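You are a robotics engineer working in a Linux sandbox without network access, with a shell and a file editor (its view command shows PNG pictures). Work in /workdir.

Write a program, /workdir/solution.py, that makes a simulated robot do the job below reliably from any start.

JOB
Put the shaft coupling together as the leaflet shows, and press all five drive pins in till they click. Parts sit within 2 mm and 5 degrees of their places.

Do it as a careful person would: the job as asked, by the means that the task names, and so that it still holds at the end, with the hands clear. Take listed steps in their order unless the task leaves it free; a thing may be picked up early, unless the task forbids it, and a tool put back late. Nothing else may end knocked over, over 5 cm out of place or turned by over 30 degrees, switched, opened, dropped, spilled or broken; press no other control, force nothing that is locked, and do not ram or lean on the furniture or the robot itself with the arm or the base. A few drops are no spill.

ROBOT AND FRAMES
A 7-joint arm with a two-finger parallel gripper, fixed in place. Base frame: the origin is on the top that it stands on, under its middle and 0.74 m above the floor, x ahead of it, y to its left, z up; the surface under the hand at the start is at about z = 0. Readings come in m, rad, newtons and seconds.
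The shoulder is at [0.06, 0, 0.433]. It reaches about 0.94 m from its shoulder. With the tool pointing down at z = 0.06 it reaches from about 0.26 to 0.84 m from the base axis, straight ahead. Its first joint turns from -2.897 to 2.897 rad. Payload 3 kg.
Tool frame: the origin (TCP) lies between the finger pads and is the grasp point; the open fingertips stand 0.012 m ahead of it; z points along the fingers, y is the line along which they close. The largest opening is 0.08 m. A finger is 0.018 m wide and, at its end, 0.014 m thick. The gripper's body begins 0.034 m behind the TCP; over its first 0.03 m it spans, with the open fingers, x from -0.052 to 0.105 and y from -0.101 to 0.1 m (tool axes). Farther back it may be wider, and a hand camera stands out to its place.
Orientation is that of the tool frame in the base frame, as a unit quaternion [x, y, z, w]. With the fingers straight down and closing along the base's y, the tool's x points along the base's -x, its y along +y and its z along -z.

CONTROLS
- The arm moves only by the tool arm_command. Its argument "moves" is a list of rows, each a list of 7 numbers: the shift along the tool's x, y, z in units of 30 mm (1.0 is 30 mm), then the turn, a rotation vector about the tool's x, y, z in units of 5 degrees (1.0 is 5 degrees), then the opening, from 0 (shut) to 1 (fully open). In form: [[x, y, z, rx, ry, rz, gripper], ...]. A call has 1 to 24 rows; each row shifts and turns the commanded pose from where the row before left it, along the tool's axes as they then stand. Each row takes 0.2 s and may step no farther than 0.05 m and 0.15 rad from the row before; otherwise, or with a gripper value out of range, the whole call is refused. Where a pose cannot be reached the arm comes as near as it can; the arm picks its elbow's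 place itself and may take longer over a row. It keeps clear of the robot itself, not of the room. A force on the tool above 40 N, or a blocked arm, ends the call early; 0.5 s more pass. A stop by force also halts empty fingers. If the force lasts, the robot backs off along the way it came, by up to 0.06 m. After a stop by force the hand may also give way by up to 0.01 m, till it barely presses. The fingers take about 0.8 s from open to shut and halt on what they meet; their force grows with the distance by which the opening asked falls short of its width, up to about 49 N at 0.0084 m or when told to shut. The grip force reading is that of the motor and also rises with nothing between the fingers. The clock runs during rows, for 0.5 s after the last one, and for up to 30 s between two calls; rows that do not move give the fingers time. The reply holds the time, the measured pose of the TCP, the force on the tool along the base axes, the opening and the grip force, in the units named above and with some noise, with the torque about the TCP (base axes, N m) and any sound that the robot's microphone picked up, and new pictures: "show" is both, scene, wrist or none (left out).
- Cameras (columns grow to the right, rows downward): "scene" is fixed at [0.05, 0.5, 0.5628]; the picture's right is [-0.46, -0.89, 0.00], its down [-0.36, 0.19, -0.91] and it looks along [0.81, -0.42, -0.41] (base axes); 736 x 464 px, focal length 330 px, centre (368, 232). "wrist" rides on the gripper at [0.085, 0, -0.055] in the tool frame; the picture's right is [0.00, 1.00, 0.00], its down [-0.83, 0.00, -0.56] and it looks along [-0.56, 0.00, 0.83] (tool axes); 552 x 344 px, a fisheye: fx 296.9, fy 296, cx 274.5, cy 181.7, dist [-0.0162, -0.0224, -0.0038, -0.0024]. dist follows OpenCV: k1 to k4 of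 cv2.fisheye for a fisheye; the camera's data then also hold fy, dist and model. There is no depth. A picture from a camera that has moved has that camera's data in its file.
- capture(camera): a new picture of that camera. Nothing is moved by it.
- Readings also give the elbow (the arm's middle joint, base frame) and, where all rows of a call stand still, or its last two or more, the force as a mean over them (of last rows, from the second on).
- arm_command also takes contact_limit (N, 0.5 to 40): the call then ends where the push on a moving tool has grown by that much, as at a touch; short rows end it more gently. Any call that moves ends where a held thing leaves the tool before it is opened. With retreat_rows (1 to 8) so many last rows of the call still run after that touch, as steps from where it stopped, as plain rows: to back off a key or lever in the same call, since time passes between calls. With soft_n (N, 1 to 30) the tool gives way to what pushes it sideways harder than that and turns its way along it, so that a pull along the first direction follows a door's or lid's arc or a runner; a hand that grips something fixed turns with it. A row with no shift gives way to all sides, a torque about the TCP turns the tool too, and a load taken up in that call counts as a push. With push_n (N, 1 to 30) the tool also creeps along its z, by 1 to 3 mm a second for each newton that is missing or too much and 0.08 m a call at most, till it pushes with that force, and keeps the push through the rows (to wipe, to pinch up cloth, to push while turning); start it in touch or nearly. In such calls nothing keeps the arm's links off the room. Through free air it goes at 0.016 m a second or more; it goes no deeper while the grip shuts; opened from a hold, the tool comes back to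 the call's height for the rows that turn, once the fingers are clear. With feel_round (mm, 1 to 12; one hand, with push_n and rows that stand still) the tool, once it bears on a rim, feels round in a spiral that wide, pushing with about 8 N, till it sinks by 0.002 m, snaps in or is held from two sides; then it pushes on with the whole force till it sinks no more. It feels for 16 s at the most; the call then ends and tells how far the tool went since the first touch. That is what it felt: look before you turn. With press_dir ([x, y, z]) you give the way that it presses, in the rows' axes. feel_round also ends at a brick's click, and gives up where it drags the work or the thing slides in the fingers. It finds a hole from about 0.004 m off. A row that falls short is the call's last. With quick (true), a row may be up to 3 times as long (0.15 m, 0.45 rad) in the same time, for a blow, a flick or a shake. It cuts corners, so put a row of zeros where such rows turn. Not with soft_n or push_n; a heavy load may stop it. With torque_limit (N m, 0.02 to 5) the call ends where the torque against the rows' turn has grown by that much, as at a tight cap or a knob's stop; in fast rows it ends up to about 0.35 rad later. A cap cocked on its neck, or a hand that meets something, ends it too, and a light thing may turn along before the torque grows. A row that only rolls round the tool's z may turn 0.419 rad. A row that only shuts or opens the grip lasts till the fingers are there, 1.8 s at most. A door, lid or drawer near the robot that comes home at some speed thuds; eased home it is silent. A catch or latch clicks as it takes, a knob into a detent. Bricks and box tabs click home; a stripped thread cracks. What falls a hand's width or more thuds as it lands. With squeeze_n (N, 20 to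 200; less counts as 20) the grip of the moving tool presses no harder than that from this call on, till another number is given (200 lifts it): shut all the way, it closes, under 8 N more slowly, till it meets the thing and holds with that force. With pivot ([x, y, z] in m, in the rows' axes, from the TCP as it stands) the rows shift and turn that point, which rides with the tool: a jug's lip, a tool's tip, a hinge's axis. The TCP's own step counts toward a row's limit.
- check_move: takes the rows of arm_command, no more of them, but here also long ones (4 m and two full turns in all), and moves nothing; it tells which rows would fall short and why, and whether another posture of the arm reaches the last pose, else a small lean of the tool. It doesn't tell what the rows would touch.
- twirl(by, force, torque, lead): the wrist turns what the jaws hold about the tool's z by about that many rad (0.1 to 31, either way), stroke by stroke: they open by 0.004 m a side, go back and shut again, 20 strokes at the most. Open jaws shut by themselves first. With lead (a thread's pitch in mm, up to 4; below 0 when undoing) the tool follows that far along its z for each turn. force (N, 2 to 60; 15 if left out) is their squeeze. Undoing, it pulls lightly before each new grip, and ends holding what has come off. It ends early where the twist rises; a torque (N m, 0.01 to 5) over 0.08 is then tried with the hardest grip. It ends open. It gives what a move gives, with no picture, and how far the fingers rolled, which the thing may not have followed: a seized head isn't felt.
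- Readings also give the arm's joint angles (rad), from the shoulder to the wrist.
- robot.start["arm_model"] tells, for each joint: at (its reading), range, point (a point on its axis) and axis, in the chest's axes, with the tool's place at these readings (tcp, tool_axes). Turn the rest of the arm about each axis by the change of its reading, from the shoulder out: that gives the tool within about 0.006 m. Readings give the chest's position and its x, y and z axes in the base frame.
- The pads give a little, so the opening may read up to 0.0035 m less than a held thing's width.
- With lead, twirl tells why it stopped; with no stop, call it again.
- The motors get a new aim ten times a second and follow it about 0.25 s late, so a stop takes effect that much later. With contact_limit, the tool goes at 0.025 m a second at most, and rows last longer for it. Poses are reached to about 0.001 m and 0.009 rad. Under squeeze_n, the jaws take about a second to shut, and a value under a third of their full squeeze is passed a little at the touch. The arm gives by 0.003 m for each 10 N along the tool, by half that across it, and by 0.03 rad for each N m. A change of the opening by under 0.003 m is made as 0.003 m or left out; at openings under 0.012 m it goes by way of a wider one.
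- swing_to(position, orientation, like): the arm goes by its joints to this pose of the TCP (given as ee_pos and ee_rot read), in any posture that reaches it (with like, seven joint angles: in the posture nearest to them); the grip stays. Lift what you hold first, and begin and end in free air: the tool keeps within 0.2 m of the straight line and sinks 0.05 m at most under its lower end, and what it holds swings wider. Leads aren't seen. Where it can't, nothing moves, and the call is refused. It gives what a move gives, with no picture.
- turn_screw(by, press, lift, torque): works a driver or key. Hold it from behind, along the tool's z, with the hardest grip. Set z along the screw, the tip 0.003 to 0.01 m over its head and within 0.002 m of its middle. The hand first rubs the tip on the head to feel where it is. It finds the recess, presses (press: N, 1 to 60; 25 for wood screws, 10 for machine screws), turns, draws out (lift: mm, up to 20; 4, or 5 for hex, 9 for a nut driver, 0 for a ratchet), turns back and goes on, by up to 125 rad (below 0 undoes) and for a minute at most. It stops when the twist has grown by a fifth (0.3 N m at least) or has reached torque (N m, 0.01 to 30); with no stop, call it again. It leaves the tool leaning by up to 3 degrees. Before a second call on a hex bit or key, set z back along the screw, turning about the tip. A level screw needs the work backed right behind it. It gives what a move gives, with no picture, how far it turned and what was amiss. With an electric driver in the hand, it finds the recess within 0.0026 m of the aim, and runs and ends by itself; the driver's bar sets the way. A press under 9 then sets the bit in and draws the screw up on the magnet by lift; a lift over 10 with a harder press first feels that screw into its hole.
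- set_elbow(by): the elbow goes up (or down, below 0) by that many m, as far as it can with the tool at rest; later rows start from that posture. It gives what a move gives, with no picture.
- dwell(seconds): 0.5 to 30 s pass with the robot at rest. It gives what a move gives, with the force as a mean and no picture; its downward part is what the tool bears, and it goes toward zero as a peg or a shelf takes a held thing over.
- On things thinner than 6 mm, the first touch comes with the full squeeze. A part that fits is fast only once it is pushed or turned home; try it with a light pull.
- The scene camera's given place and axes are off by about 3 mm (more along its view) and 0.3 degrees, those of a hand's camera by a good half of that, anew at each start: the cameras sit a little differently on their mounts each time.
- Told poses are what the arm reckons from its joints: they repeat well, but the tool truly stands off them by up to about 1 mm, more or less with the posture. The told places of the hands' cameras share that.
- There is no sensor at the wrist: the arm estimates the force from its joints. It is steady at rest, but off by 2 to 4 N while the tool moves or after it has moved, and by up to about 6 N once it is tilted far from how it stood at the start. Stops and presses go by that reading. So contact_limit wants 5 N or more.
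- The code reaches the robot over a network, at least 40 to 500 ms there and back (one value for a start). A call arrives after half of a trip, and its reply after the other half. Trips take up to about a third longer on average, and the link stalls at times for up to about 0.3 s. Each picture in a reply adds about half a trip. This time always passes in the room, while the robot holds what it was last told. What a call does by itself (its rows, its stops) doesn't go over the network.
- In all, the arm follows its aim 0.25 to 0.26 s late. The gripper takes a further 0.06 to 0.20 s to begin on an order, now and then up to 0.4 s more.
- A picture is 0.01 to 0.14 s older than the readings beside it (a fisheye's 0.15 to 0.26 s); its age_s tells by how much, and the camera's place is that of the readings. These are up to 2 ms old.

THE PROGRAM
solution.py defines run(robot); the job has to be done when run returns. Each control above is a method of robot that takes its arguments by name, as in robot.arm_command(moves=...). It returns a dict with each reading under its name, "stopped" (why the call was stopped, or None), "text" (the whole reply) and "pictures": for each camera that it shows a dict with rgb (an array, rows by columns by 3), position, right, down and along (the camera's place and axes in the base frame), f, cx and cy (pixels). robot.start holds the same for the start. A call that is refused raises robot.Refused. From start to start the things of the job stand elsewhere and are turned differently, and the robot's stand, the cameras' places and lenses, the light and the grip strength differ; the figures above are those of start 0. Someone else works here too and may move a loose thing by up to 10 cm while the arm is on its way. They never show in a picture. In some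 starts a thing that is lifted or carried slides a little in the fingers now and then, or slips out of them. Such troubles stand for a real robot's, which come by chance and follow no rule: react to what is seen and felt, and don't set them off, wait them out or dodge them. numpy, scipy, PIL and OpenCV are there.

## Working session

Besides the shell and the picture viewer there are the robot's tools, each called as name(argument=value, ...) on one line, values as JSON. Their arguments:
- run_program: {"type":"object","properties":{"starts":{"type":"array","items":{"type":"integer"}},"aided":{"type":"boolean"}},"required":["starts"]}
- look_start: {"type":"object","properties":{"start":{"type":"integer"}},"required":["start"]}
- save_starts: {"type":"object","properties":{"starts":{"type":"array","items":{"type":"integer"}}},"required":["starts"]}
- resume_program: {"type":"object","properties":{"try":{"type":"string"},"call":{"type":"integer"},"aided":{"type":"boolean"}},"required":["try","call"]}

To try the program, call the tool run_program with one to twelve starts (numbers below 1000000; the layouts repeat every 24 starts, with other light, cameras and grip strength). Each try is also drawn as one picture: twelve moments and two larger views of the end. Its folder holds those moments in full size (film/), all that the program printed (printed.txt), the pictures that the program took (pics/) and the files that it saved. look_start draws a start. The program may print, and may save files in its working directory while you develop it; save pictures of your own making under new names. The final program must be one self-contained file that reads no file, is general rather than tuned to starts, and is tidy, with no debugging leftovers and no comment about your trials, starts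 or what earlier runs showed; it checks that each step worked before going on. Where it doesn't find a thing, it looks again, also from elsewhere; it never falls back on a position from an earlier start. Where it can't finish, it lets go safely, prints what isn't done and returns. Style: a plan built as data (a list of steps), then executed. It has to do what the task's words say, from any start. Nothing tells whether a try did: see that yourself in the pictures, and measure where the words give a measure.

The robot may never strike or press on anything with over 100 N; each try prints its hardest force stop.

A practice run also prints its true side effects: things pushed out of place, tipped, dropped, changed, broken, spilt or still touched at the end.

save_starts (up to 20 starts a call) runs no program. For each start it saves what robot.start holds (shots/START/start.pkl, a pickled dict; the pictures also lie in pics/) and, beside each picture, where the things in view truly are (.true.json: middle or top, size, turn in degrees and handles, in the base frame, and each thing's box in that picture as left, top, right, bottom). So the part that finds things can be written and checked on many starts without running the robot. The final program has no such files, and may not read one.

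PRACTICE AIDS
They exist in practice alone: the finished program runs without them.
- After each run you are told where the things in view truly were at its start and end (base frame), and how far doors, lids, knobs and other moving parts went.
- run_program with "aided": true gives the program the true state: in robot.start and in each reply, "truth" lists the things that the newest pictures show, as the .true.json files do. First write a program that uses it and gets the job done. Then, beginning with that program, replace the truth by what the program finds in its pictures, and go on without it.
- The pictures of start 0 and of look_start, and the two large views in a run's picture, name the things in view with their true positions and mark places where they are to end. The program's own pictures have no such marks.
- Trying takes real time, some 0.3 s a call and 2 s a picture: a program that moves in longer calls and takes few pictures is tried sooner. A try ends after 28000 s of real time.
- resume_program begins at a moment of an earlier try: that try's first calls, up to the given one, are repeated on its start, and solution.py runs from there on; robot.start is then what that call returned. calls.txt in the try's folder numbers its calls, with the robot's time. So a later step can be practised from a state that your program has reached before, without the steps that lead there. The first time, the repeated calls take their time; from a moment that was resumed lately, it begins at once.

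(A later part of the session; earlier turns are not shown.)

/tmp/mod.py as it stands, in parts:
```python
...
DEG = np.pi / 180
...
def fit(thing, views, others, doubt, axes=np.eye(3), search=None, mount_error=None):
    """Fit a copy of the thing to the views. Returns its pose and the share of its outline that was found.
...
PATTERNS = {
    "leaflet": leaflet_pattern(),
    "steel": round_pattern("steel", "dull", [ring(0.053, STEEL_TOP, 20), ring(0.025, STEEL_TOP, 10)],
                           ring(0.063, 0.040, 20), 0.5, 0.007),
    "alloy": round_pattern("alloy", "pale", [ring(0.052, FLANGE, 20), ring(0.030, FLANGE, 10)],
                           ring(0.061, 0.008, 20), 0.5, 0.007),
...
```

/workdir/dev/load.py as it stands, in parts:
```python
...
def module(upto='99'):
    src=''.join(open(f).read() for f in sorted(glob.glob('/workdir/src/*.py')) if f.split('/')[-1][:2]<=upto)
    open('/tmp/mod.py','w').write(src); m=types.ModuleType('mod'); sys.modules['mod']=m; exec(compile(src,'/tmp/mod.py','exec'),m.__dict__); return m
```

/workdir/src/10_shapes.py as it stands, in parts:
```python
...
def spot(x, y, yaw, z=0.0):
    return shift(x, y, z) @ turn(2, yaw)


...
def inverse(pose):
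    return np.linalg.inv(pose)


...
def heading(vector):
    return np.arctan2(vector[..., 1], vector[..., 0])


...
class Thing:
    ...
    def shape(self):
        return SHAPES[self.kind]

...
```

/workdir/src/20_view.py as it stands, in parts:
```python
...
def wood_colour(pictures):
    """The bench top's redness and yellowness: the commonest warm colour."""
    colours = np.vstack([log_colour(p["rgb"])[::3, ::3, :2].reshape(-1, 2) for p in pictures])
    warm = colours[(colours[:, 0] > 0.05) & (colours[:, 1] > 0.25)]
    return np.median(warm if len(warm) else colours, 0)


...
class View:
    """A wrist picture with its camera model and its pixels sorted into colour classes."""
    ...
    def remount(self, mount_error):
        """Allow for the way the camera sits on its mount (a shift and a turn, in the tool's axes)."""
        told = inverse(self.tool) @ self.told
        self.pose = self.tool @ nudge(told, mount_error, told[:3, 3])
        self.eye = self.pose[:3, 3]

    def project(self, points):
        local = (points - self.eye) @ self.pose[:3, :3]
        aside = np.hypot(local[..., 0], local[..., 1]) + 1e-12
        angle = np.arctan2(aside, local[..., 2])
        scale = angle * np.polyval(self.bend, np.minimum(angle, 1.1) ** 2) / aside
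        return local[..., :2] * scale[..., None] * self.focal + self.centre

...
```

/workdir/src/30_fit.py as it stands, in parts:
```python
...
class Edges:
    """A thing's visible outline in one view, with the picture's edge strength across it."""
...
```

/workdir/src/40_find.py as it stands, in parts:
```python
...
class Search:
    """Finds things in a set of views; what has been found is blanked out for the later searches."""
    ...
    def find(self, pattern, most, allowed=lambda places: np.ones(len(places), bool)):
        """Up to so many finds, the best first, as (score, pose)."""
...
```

```bash
cd /workdir && cat dev/base.py dev/kin.py dev/x.py dev/load.py dev/t_find.py; cat solution.py | tail -60
```

```text
import numpy as np, cv2, pickle
from scipy.spatial.transform import Rotation as Rot
np.set_printoptions(precision=4, suppress=True, linewidth=160)
def down(yaw, tilt=0.0):
    """tool x (camera side) points along azimuth yaw; tilt about tool y"""
    x=np.array([np.cos(yaw),np.sin(yaw),0]); z=np.array([0,0,-1.]); y=np.cross(z,x)
    return np.column_stack([x,y,z])@Rot.from_rotvec([0,tilt,0]).as_matrix()
class Arm:
    def __init__(s,robot):
        s.r=robot; s.last=robot.start; s.g=min(1,robot.start['opening']/0.08); s.log=[]
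    @property
    def p(s): return np.array(s.last['ee_pos'])
    @property
    def R(s): return Rot.from_quat(s.last['ee_rot']).as_matrix()
    def rows(s,p,R,step=0.04,ang=0.13,p0=None,R0=None):
        p0=s.p if p0 is None else p0; R0=s.R if R0 is None else R0
        rv=Rot.from_matrix(R0.T@R).as_rotvec(); d=np.array(p)-p0
        n=max(1,int(np.ceil(max(np.linalg.norm(d)/step,np.linalg.norm(rv)/ang))))
        out=[];Rc=R0
        for i in range(n):
            out.append([*map(float,Rc.T@d/n/0.03),*map(float,np.degrees(rv/n)/5),float(s.g)])
            Rc=Rc@Rot.from_rotvec(rv/n).as_matrix()
        return out
    def cmd(s,rows,**k):
        for i in range(0,len(rows),24):
            s.last=s.r.arm_command(moves=rows[i:i+24],**k)
            if s.last['stopped']: print('STOP',s.last['stopped']); break
        return s.last
    def go(s,p,R=None,step=0.04,**k):
        R=s.R if R is None else R
        s.cmd(s.rows(p,R,step),**k)
        print('go',np.array(p),'err',(s.p-p)*1000,np.degrees(Rot.from_matrix(s.R@R.T).as_rotvec()),'F',s.last['ft_force'],'q',s.last['joint angles'])
    def grip(s,g,**k):
        s.g=g; s.cmd([[0,0,0,0,0,0,g]],**k)
    def snap(s,name,cam='wrist'):
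        r=s.r.capture(camera=cam); p=r['pictures'][cam]
        s.log.append((name,{k:v for k,v in r.items()}))
        return p
    def save(s): pickle.dump(s.log,open('log.pkl','wb'))
class Kin:
    def __init__(s,start):
        m=start['arm_model']; A=np.array(start['chest axes']).T; o=np.array(start['chest position'])
        s.q0=np.array(m['at']); s.lim=np.array(m['range']); s.pt=np.array(m['point'])@A.T+o; ax=np.array(m['axis'])@A.T; s.ax=ax/np.linalg.norm(ax,axis=1,keepdims=True)
        s.tcp=A@np.array(m['tcp'])+o; s.R0=A@np.array(m['tool_axes']).T
    def fk(s,q):
        R=np.eye(3); t=np.zeros(3); P=[];Z=[]
        for i in range(7):
            P.append(R@s.pt[i]+t); Z.append(R@s.ax[i])
            E=Rot.from_rotvec(s.ax[i]*(q[i]-s.q0[i])).as_matrix(); t=t+R@(s.pt[i]-E@s.pt[i]); R=R@E
        return R@s.tcp+t,R@s.R0,np.array(P),np.array(Z)
    def ik(s,p,R,q):
        q=np.array(q,float)
        for it in range(100):
            c,Rc,P,Z=s.fk(q); e=np.r_[p-c,0.3*Rot.from_matrix(R@Rc.T).as_rotvec()]
            if np.linalg.norm(e)<1e-4: return q
            J=np.vstack([np.cross(Z,c-P).T,0.3*Z.T]); d=J.T@np.linalg.solve(J@J.T+1e-3*np.eye(6),e)
            q=np.clip(q+d*min(1,.3/np.abs(d).max()),s.lim[:,0]+.03,s.lim[:,1]-.03)
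def extra(r):
    return ' | '.join(l for l in r['text'].split('\n') if not l.startswith(('time','ee_rot','joint','elbow','chest','ft_torque','stops')))[:330]
class X(Arm):
    def __init__(s,robot):
        super().__init__(robot); s.K=Kin(robot.start)
    def mv(a,p,R=None,n=1,**k):
        R=a.R if R is None else R; p=np.array(p)
        a.cmd(a.rows(p,R,**k))
        for i in range(n-1):
            if np.linalg.norm(a.p-p)<0.0004: break
            a.cmd(a.rows(p,R))
    def sw(a,p,R):
        p=np.array(p); best=None
        for q5 in(0,-1.2,1.2):
          for q7 in(-2.8,-1.4,0,1.4):
            q=a.K.ik(p,R,[np.arctan2(p[1],p[0]),.6,0,2,q5,.6,q7])
            if q is not None:
                c=abs(q[2])+.3*abs(q[4])+2*max(0,.5-np.minimum(q-a.K.lim[:,0],a.K.lim[:,1]-q).min())
                if best is None or c<best[0]: best=c,q
        a.last=a.r.swing_to(position=list(p),orientation=list(Rot.from_matrix(R).as_quat()),like=list(best[1]))
        print('sw',best[1].round(2),a.last['joint angles'])
import glob, pickle, json, sys, time, types
def module(upto='99'):
    src=''.join(open(f).read() for f in sorted(glob.glob('/workdir/src/*.py')) if f.split('/')[-1][:2]<=upto)
    open('/tmp/mod.py','w').write(src); m=types.ModuleType('mod'); sys.modules['mod']=m; exec(compile(src,'/tmp/mod.py','exec'),m.__dict__); return m
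import sys; sys.path.insert(0,'/workdir/dev')
from load import *
globals().update(module('40').__dict__)
np.set_printoptions(precision=2,suppress=True,linewidth=200)
for s in range(24,25):
    st=pickle.load(open(f'shots/{s%24}/start.pkl','rb'))
def mount(st):
    T=shift(*st['ee_pos']); T[:3,:3]=Rotation.from_quat(st['ee_rot']).as_matrix(); p=st['pictures']['wrist']
    C=shift(*p['position']); C[:3,:3]=np.array([p['right'],p['down'],p['along']]).T; return inverse(T)@C
NAMES={'leaflet':'shaft','steel':'steel','alloy':'alloy','block':'pin b','plug':'centr','bush':'buffe','pin':'drive'}
ims=[]
for s in map(int,sys.argv[1:]):
    L=pickle.load(open(f'runs/008_start{s}/log.pkl','rb')); M=mount(L[0][1]); P=[r['pictures']['wrist'] for n,r in L[1:]]
    T=[t for n,r in L for t in r['truth']]; t0=time.time()
    w=wood_colour(P); V=[]
    for p in P:
        C=shift(*p['position']); C[:3,:3]=np.array([p['right'],p['down'],p['along']]).T
        V.append(View(p,C@inverse(M),0.08,w,np.zeros(6)))
    S=Search(V); inland=bench_map(S); out=f'{s} mount {M[:3,3]*1000} '; F=[]
    for k,n in [('leaflet',1),('steel',1),('alloy',1),('block',1),('plug',1),('bush',5),('pin',5)]:
        t1=time.time(); f=S.find(PATTERNS[k],n+1,lambda p: map_lookup(inland,p)>0.01); o=[]
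        for sc,pose in f:
            mid=apply(pose,[[.0965,0,0]])[0] if k=='leaflet' else Thing(k,pose).middle
            e=min([np.linalg.norm(mid[:2]-t['centre'][:2]) for t in T if t['name'][:5]==NAMES[k]]+[9]); o.append(f'{sc:.2f}/{e*1000:.0f}'); F.append((k,pose))
        out+=f'| {k}{"" if len(f)==n else "!!!"} '+' '.join(o)
    cl=clutter(S,inland); print(out,len(cl),f'{time.time()-t0:.1f}s')
    im=np.zeros(FLOOR_GRID.shape,np.uint8); im[inland>0]=60; wood,seen=S.seen_as_wood(FLOOR_GRID); im[wood,1]=120
    px=lambda p:tuple(np.round((p[1::-1]+MAP_REACH)/CELL).astype(int).tolist())
    for k,pose in F:
        for p in apply(pose,LEAFLET_SKIN if k=='leaflet' else SHAPES[k].skin()): cv2.circle(im,px(p),0,(255,255,255))
    for c in cl: cv2.circle(im,px(c),2,(0,255-int(c[2]*1000),255),-1)
    ims.append(im[200:,90:][::-1,::-1])
    if len(ims)==1: cv2.imwrite('pics/b.png',np.hstack([(V[i].rgb*(0.4+0.6*S.masks[i][...,None]))[...,::-1] for i in(1,5)]))
while len(ims)%4: ims.append(ims[0]*0)
cv2.imwrite('pics/a.png',np.vstack([np.hstack(ims[i:i+4]) for i in range(0,len(ims),4)]))
        return s.last
    def go(s,p,R=None,step=0.04,**k):
        R=s.R if R is None else R
        s.cmd(s.rows(p,R,step),**k)
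        print('go',np.array(p),'err',(s.p-p)*1000,np.degrees(Rot.from_matrix(s.R@R.T).as_rotvec()),'F',s.last['ft_force'],'q',s.last['joint angles'])
    def grip(s,g,**k):
        s.g=g; s.cmd([[0,0,0,0,0,0,g]],**k)
    def snap(s,name,cam='wrist'):
        r=s.r.capture(camera=cam); p=r['pictures'][cam]
        s.log.append((name,{k:v for k,v in r.items()}))
        return p
    def save(s): pickle.dump(s.log,open('log.pkl','wb'))
class Kin:
    def __init__(s,start):
        m=start['arm_model']; A=np.array(start['chest axes']).T; o=np.array(start['chest position'])
        s.q0=np.array(m['at']); s.lim=np.array(m['range']); s.pt=np.array(m['point'])@A.T+o; ax=np.array(m['axis'])@A.T; s.ax=ax/np.linalg.norm(ax,axis=1,keepdims=True)
        s.tcp=A@np.array(m['tcp'])+o; s.R0=A@np.array(m['tool_axes']).T
    def fk(s,q):
        R=np.eye(3); t=np.zeros(3); P=[];Z=[]
        for i in range(7):
            P.append(R@s.pt[i]+t); Z.append(R@s.ax[i])
            E=Rot.from_rotvec(s.ax[i]*(q[i]-s.q0[i])).as_matrix(); t=t+R@(s.pt[i]-E@s.pt[i]); R=R@E
        return R@s.tcp+t,R@s.R0,np.array(P),np.array(Z)
    def ik(s,p,R,q):
        q=np.array(q,float)
        for it in range(100):
            c,Rc,P,Z=s.fk(q); e=np.r_[p-c,0.3*Rot.from_matrix(R@Rc.T).as_rotvec()]
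            if np.linalg.norm(e)<1e-4: return q
            J=np.vstack([np.cross(Z,c-P).T,0.3*Z.T]); d=J.T@np.linalg.solve(J@J.T+1e-3*np.eye(6),e)
            q=np.clip(q+d*min(1,.3/np.abs(d).max()),s.lim[:,0]+.03,s.lim[:,1]-.03)
def extra(r):
    return ' | '.join(l for l in r['text'].split('\n') if not l.startswith(('time','ee_rot','joint','elbow','chest','ft_torque','stops')))[:330]
class X(Arm):
    def __init__(s,robot):
        super().__init__(robot); s.K=Kin(robot.start)
    def mv(a,p,R=None,n=1,**k):
        R=a.R if R is None else R; p=np.array(p)
        a.cmd(a.rows(p,R,**k))
        for i in range(n-1):
            if np.linalg.norm(a.p-p)<0.0004: break
            a.cmd(a.rows(p,R))
    def sw(a,p,R):
        p=np.array(p); best=None
        for q5 in(0,-1.2,1.2):
          for q7 in(-2.8,-1.4,0,1.4):
            q=a.K.ik(p,R,[np.arctan2(p[1],p[0]),.6,0,2,q5,.6,q7])
            if q is not None:
                c=abs(q[2])+.3*abs(q[4])+2*max(0,.5-np.minimum(q-a.K.lim[:,0],a.K.lim[:,1]-q).min())
                if best is None or c<best[0]: best=c,q
        a.last=a.r.swing_to(position=list(p),orientation=list(Rot.from_matrix(R).as_quat()),like=list(best[1]))
        print('sw',best[1].round(2),a.last['joint angles'])
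def run(robot):
    a=X(robot); a.log.append(('start',robot.start))
    a.mv([*a.p[:2],max(a.p[2],0.34)])
    for az,r,t in [(-40,.62,24),(0,.62,24),(40,.62,24),(80,.62,24),(90,.32,34),(30,.32,34),(-30,.32,34)]:
        az=np.radians(az); R=down(az+np.pi,np.radians(t)); p=np.array([0.06+r*np.cos(az),r*np.sin(az),0.33])
        q=a.K.ik(p,R,[az,0,0,2,0,1.2,0])
        a.last=robot.swing_to(position=list(p),orientation=list(Rot.from_matrix(R).as_quat()),like=list(q))
        a.snap('v')
    a.save()
```

View /workdir/start0/pics/000_scene.png

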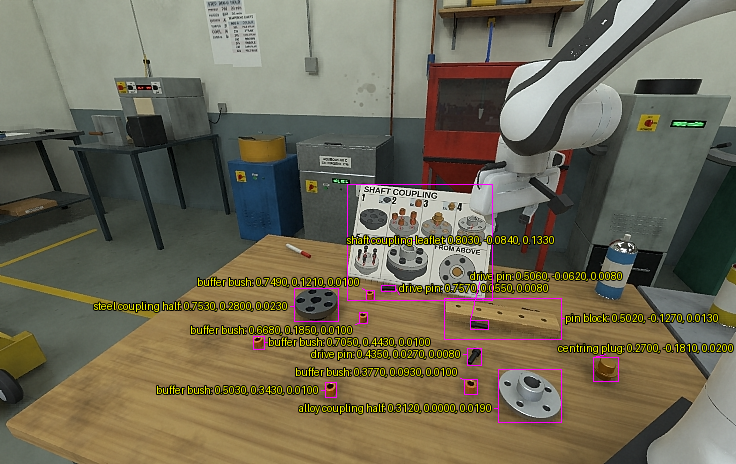

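```bash
cd /workdir && ls runs/007_start21 runs/007_start21/pics | head -40; python -c "
import pickle
for r in ['003_start21','005_start21','006_start21','007_start21']:
    L=pickle.load(open(f'runs/{r}/log.pkl','rb')); print(r,[(i,n) for i,(n,_) in enumerate(L)])
L=pickle.load(open('runs/008_start24/log.pkl','rb'))
st=L[0][1]; print(st.keys()); print(st['arm_model']); print(L[1][1].keys()); print({k:v for k,v in L[1][1]['pictures']['wrist'].items() if k!='rgb'}); print(L[1][1]['truth'][:3]); print(L[1][1]['text'])
"
```

```text
runs/007_start21:
calls.txt
film
film.png
log.pkl
pics
printed.txt
solution.py

runs/007_start21/pics:
161_wrist.json
161_wrist.png
164_wrist.json
164_wrist.png
170_wrist.json
170_wrist.png
177_wrist.json
177_wrist.png
188_wrist.json
188_wrist.png
003_start21 [(0, 'steel'), (1, 'steel2'), (2, 'alloy'), (3, 'plug'), (4, 'plug2'), (5, 'pin'), (6, 'pin'), (7, 'bush'), (8, 'bush'), (9, 'leaf'), (10, 'leaf'), (11, 'leaf'), (12, 'leaf'), (13, 'leaf'), (14, 'leaf'), (15, 's')]
005_start21 [(0, 'over'), (1, 'after'), (2, 'over'), (3, 'after'), (4, 'over'), (5, 'after'), (6, 'over'), (7, 'after'), (8, 'over'), (9, 'after'), (10, 'over'), (11, 'after'), (12, 'over'), (13, 'after')]
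006_start21 [(0, 'over'), (1, 'after'), (2, 'pin'), (3, 'pin'), (4, 'pin'), (5, 'block')]
007_start21 [(0, 'pre'), (1, 'held'), (2, 'over'), (3, 'p'), (4, 'p')]
dict_keys(['stopped', 'text', 'time', 'ee_pos', 'ee_rot', 'ft_force', 'ft_torque', 'opening', 'gripper_force', 'joint angles', 'elbow', 'chest position', 'chest axes', 'truth', 'pictures', 'arm_model'])
{'at': [-0.35099, 0.04765, -0.0281, 2.38744, 0.0007, 0.70616, -0.3824], 'range': [[-2.86234, 2.86234], [-1.72788, 1.72788], [-2.86234, 2.86234], [0.10472, 3.03687], [-2.86234, 2.86234], [-0.57596, 3.12414], [-3.64774, 2.07694]], 'point': [[0.06, 0.0, 0.0], [0.06, 0.0, 0.0], [0.0741, -0.0052, 0.3157], [0.1507, -0.0357, 0.3117], [0.4405, -0.1515, 0.0732], [0.4405, -0.1515, 0.0732], [0.5222, -0.1842, -0.0337]], 'axis': [[0.0, 0.0, 1.0], [0.3439, 0.939, 0.0], [0.0447, -0.0164, 0.9989], [0.3702, 0.929, -0.0013], [0.6027, -0.2413, -0.7606], [0.3706, 0.9288, -0.0009], [0.0, -0.001, -1.0]], 'slides': [False, False, False, False, False, False, False], 'tcp': [0.5222, -0.1843, -0.1337], 'tool_axes': [[-1.0, -0.0028, 0.0], [-0.0028, 1.0, -0.001], [0.0, -0.001, -1.0]]}
dict_keys(['stopped', 'text', 'taken', 'truth', 'pictures'])
{'position': array([ 0.4913, -0.363 ,  0.4145]), 'right': array([6.418e-01, 7.668e-01, 2.000e-04]), 'down': array([ 0.7545, -0.6316,  0.1784]), 'along': array([ 0.137 , -0.1143, -0.984 ]), 'f': 296.9, 'cx': 274.5, 'cy': 181.7, 'fy': 296.0, 'dist': array([-0.0162, -0.0224, -0.0038, -0.0024]), 'model': 'fisheye', 'age_s': 0.258}
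[{'name': 'steel coupling half', 'centre': [0.753, 0.28, 0.023], 'size': [0.112, 0.112, 0.046], 'yaw': 139.0, 'tilt': 0, 'foot_top_z': [0.0, 0.046]}, {'name': 'centring plug', 'centre': [0.27, -0.181, 0.02], 'size': [0.042, 0.042, 0.04], 'yaw': 89.0, 'tilt': 0, 'foot_top_z': [0.0, 0.04]}, {'name': 'alloy coupling half', 'centre': [0.312, 0.0, 0.019], 'size': [0.112, 0.112, 0.038], 'yaw': -111.0, 'tilt': 0, 'foot_top_z': [0.0, 0.038]}]
taken
```

```bash
cd /workdir && cat > dev/common.py <<'EOF'
import sys; sys.path.insert(0,'/workdir/dev')
from load import *
import numpy as np, cv2
np.set_printoptions(precision=2,suppress=True,linewidth=200)
NAMES={'leaflet':'shaft','steel':'steel','alloy':'alloy','block':'pin b','plug':'centr','bush':'buffe','pin':'drive'}
KIND={v:k for k,v in NAMES.items()}
def campose(p):
    C=np.eye(4); C[:3,3]=p['position']; u,_,v=np.linalg.svd(np.array([p['right'],p['down'],p['along']]).T); C[:3,:3]=u@v; return C
def mount(st):
    from scipy.spatial.transform import Rotation
    T=np.eye(4); T[:3,3]=st['ee_pos']; T[:3,:3]=Rotation.from_quat(st['ee_rot']).as_matrix()
    return np.linalg.inv(T)@campose(st['pictures']['wrist'])
def overlay(m,view,things,others=(),scale=3,box=None,col=(0,255,0)):
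    im=cv2.resize(view.rgb[...,::-1].copy(),None,fx=scale,fy=scale,interpolation=cv2.INTER_CUBIC); allp=[]
    for t in things:
        e=m.Edges(view,t,[o for o in others if o is not t],3); allp.append(e.pixels)
        for p in e.pixels: cv2.circle(im,tuple(np.round((p+.5)*scale-.5).astype(int).tolist()),0,col,-1)
    if box:
        c=(np.vstack(allp).mean(0)*scale).astype(int) if len(np.vstack(allp)) else np.array(im.shape[1::-1])//2
        x=np.clip(c[0]-box//2,0,im.shape[1]-box); y=np.clip(c[1]-box//2,0,im.shape[0]-box); im=im[y:y+box,x:x+box]
    return im
def sheet(ims,n,name='pics/a.png'):
    ims=list(ims)
    while len(ims)%n: ims.append(ims[0]*0)
    cv2.imwrite('/workdir/'+name,np.vstack([np.hstack(ims[i:i+n]) for i in range(0,len(ims),n)]))
EOF
cat > dev/t_fit.py <<'EOF'
from common import *
m=module('40'); globals().update(m.__dict__)
st=pickle.load(open('shots/21/start.pkl','rb')); M=mount(st)
L=pickle.load(open('runs/003_start21/log.pkl','rb'))
P=[r['pictures']['wrist'] for n,r in L[:9]]; w=wood_colour(P)
V=[View(p,campose(p)@inverse(M),0.08,w,np.zeros(6)) for p in P]
def truth(i,k):
    v=V[i]; c=[t for t in L[i][1]['truth'] if KIND.get(t['name'][:5])==k]
    t=min(c,key=lambda t:np.linalg.norm(v.project(np.array(t['centre']))-v.centre)); return t
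t=truth(0,'steel'); s=Thing('steel',spot(*t['centre'][:2],t['yaw']*DEG)); print(t, [v.tool[:3,3] for v in V[:2]])
me=np.zeros(6); t0=time.time()
pose,sup=fit(s,V[:2],[],[.005,.005,.0003,0,0,.1],search=[.008,.008,0,0,0,.15],mount_error=me); print(pose[:3,3]*1000,heading(pose[:3,0])/DEG,sup,me[:3]*1000,me[3:]/DEG,time.time()-t0)
s.pose=pose
for v in V: v.remount(me)
ims=[overlay(m,V[i],[s],box=700) for i in(0,1)]
for i,k in [(2,'alloy'),(3,'plug'),(4,'plug'),(7,'bush'),(8,'bush'),(5,'pin'),(6,'pin')]:
    t=truth(i,k); th=Thing(k,spot(t['centre'][0]+.003,t['centre'][1]-.002,t['yaw']*DEG))
    if k=='pin':
        f=Search([V[i]]).find(PATTERNS['pin'],1,lambda p:np.linalg.norm(p-t['centre'][:2],axis=1)<.05); th.pose=f[0][1]
    t0=time.time(); yaw=.1*(k in('alloy','pin'))
    pose,sup=fit(th,[V[i]],[],[.005,.005,.0003,0,0,yaw],search=[.008,.008,0,0,0,yaw]); th.pose=pose
    print(k,(th.middle-t['centre'])*1000,th.yaw/DEG,t['yaw'],round(sup,2),round(time.time()-t0,2))
    ims.append(overlay(m,V[i],[th],box=700) if k=='alloy' else overlay(m,V[i],[th],scale=4,box=350))
a=np.hstack(ims[:3]); b=np.hstack(ims[3:]); cv2.imwrite('pics/a.png',np.vstack([a,b]))
EOF
python dev/t_fit.py
```

```text
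{'name': 'steel coupling half', 'centre': [0.595, 0.093, 0.023], 'size': [0.112, 0.112, 0.046], 'yaw': -55.0, 'tilt': 0, 'foot_top_z': [0.0, 0.046]} [array([0.59, 0.09, 0.1 ]), array([0.63, 0.09, 0.09])]
[595.32  93.69  -0.04] -54.51434382090033 0.7775175644028103 [-3.6  -0.12  1.72] [-0.08  0.13 -0.08] 0.34867095947265625
alloy [ 0.71  0.64 -0.62] -153.18474291289243 -153.0 0.65 0.12
plug [ 2.33 -0.19 -0.27] 45.99999999999994 46.0 0.87 0.05
plug [ 1.27 -0.57 -0.18] 46.0 46.0 0.9 0.06
bush [ 0.5   0.08 -0.14] -173.0 -173.0 0.77 0.04
bush [ 0.66 -0.24 -0.12] 64.0 64.0 0.77 0.04
pin [ 1.25  0.09 -0.27] 49.15964793000989 -131.0 0.98 0.05
pin [ 0.81 -0.18 -0.13] -78.64300422950365 102.0 0.97 0.1
```

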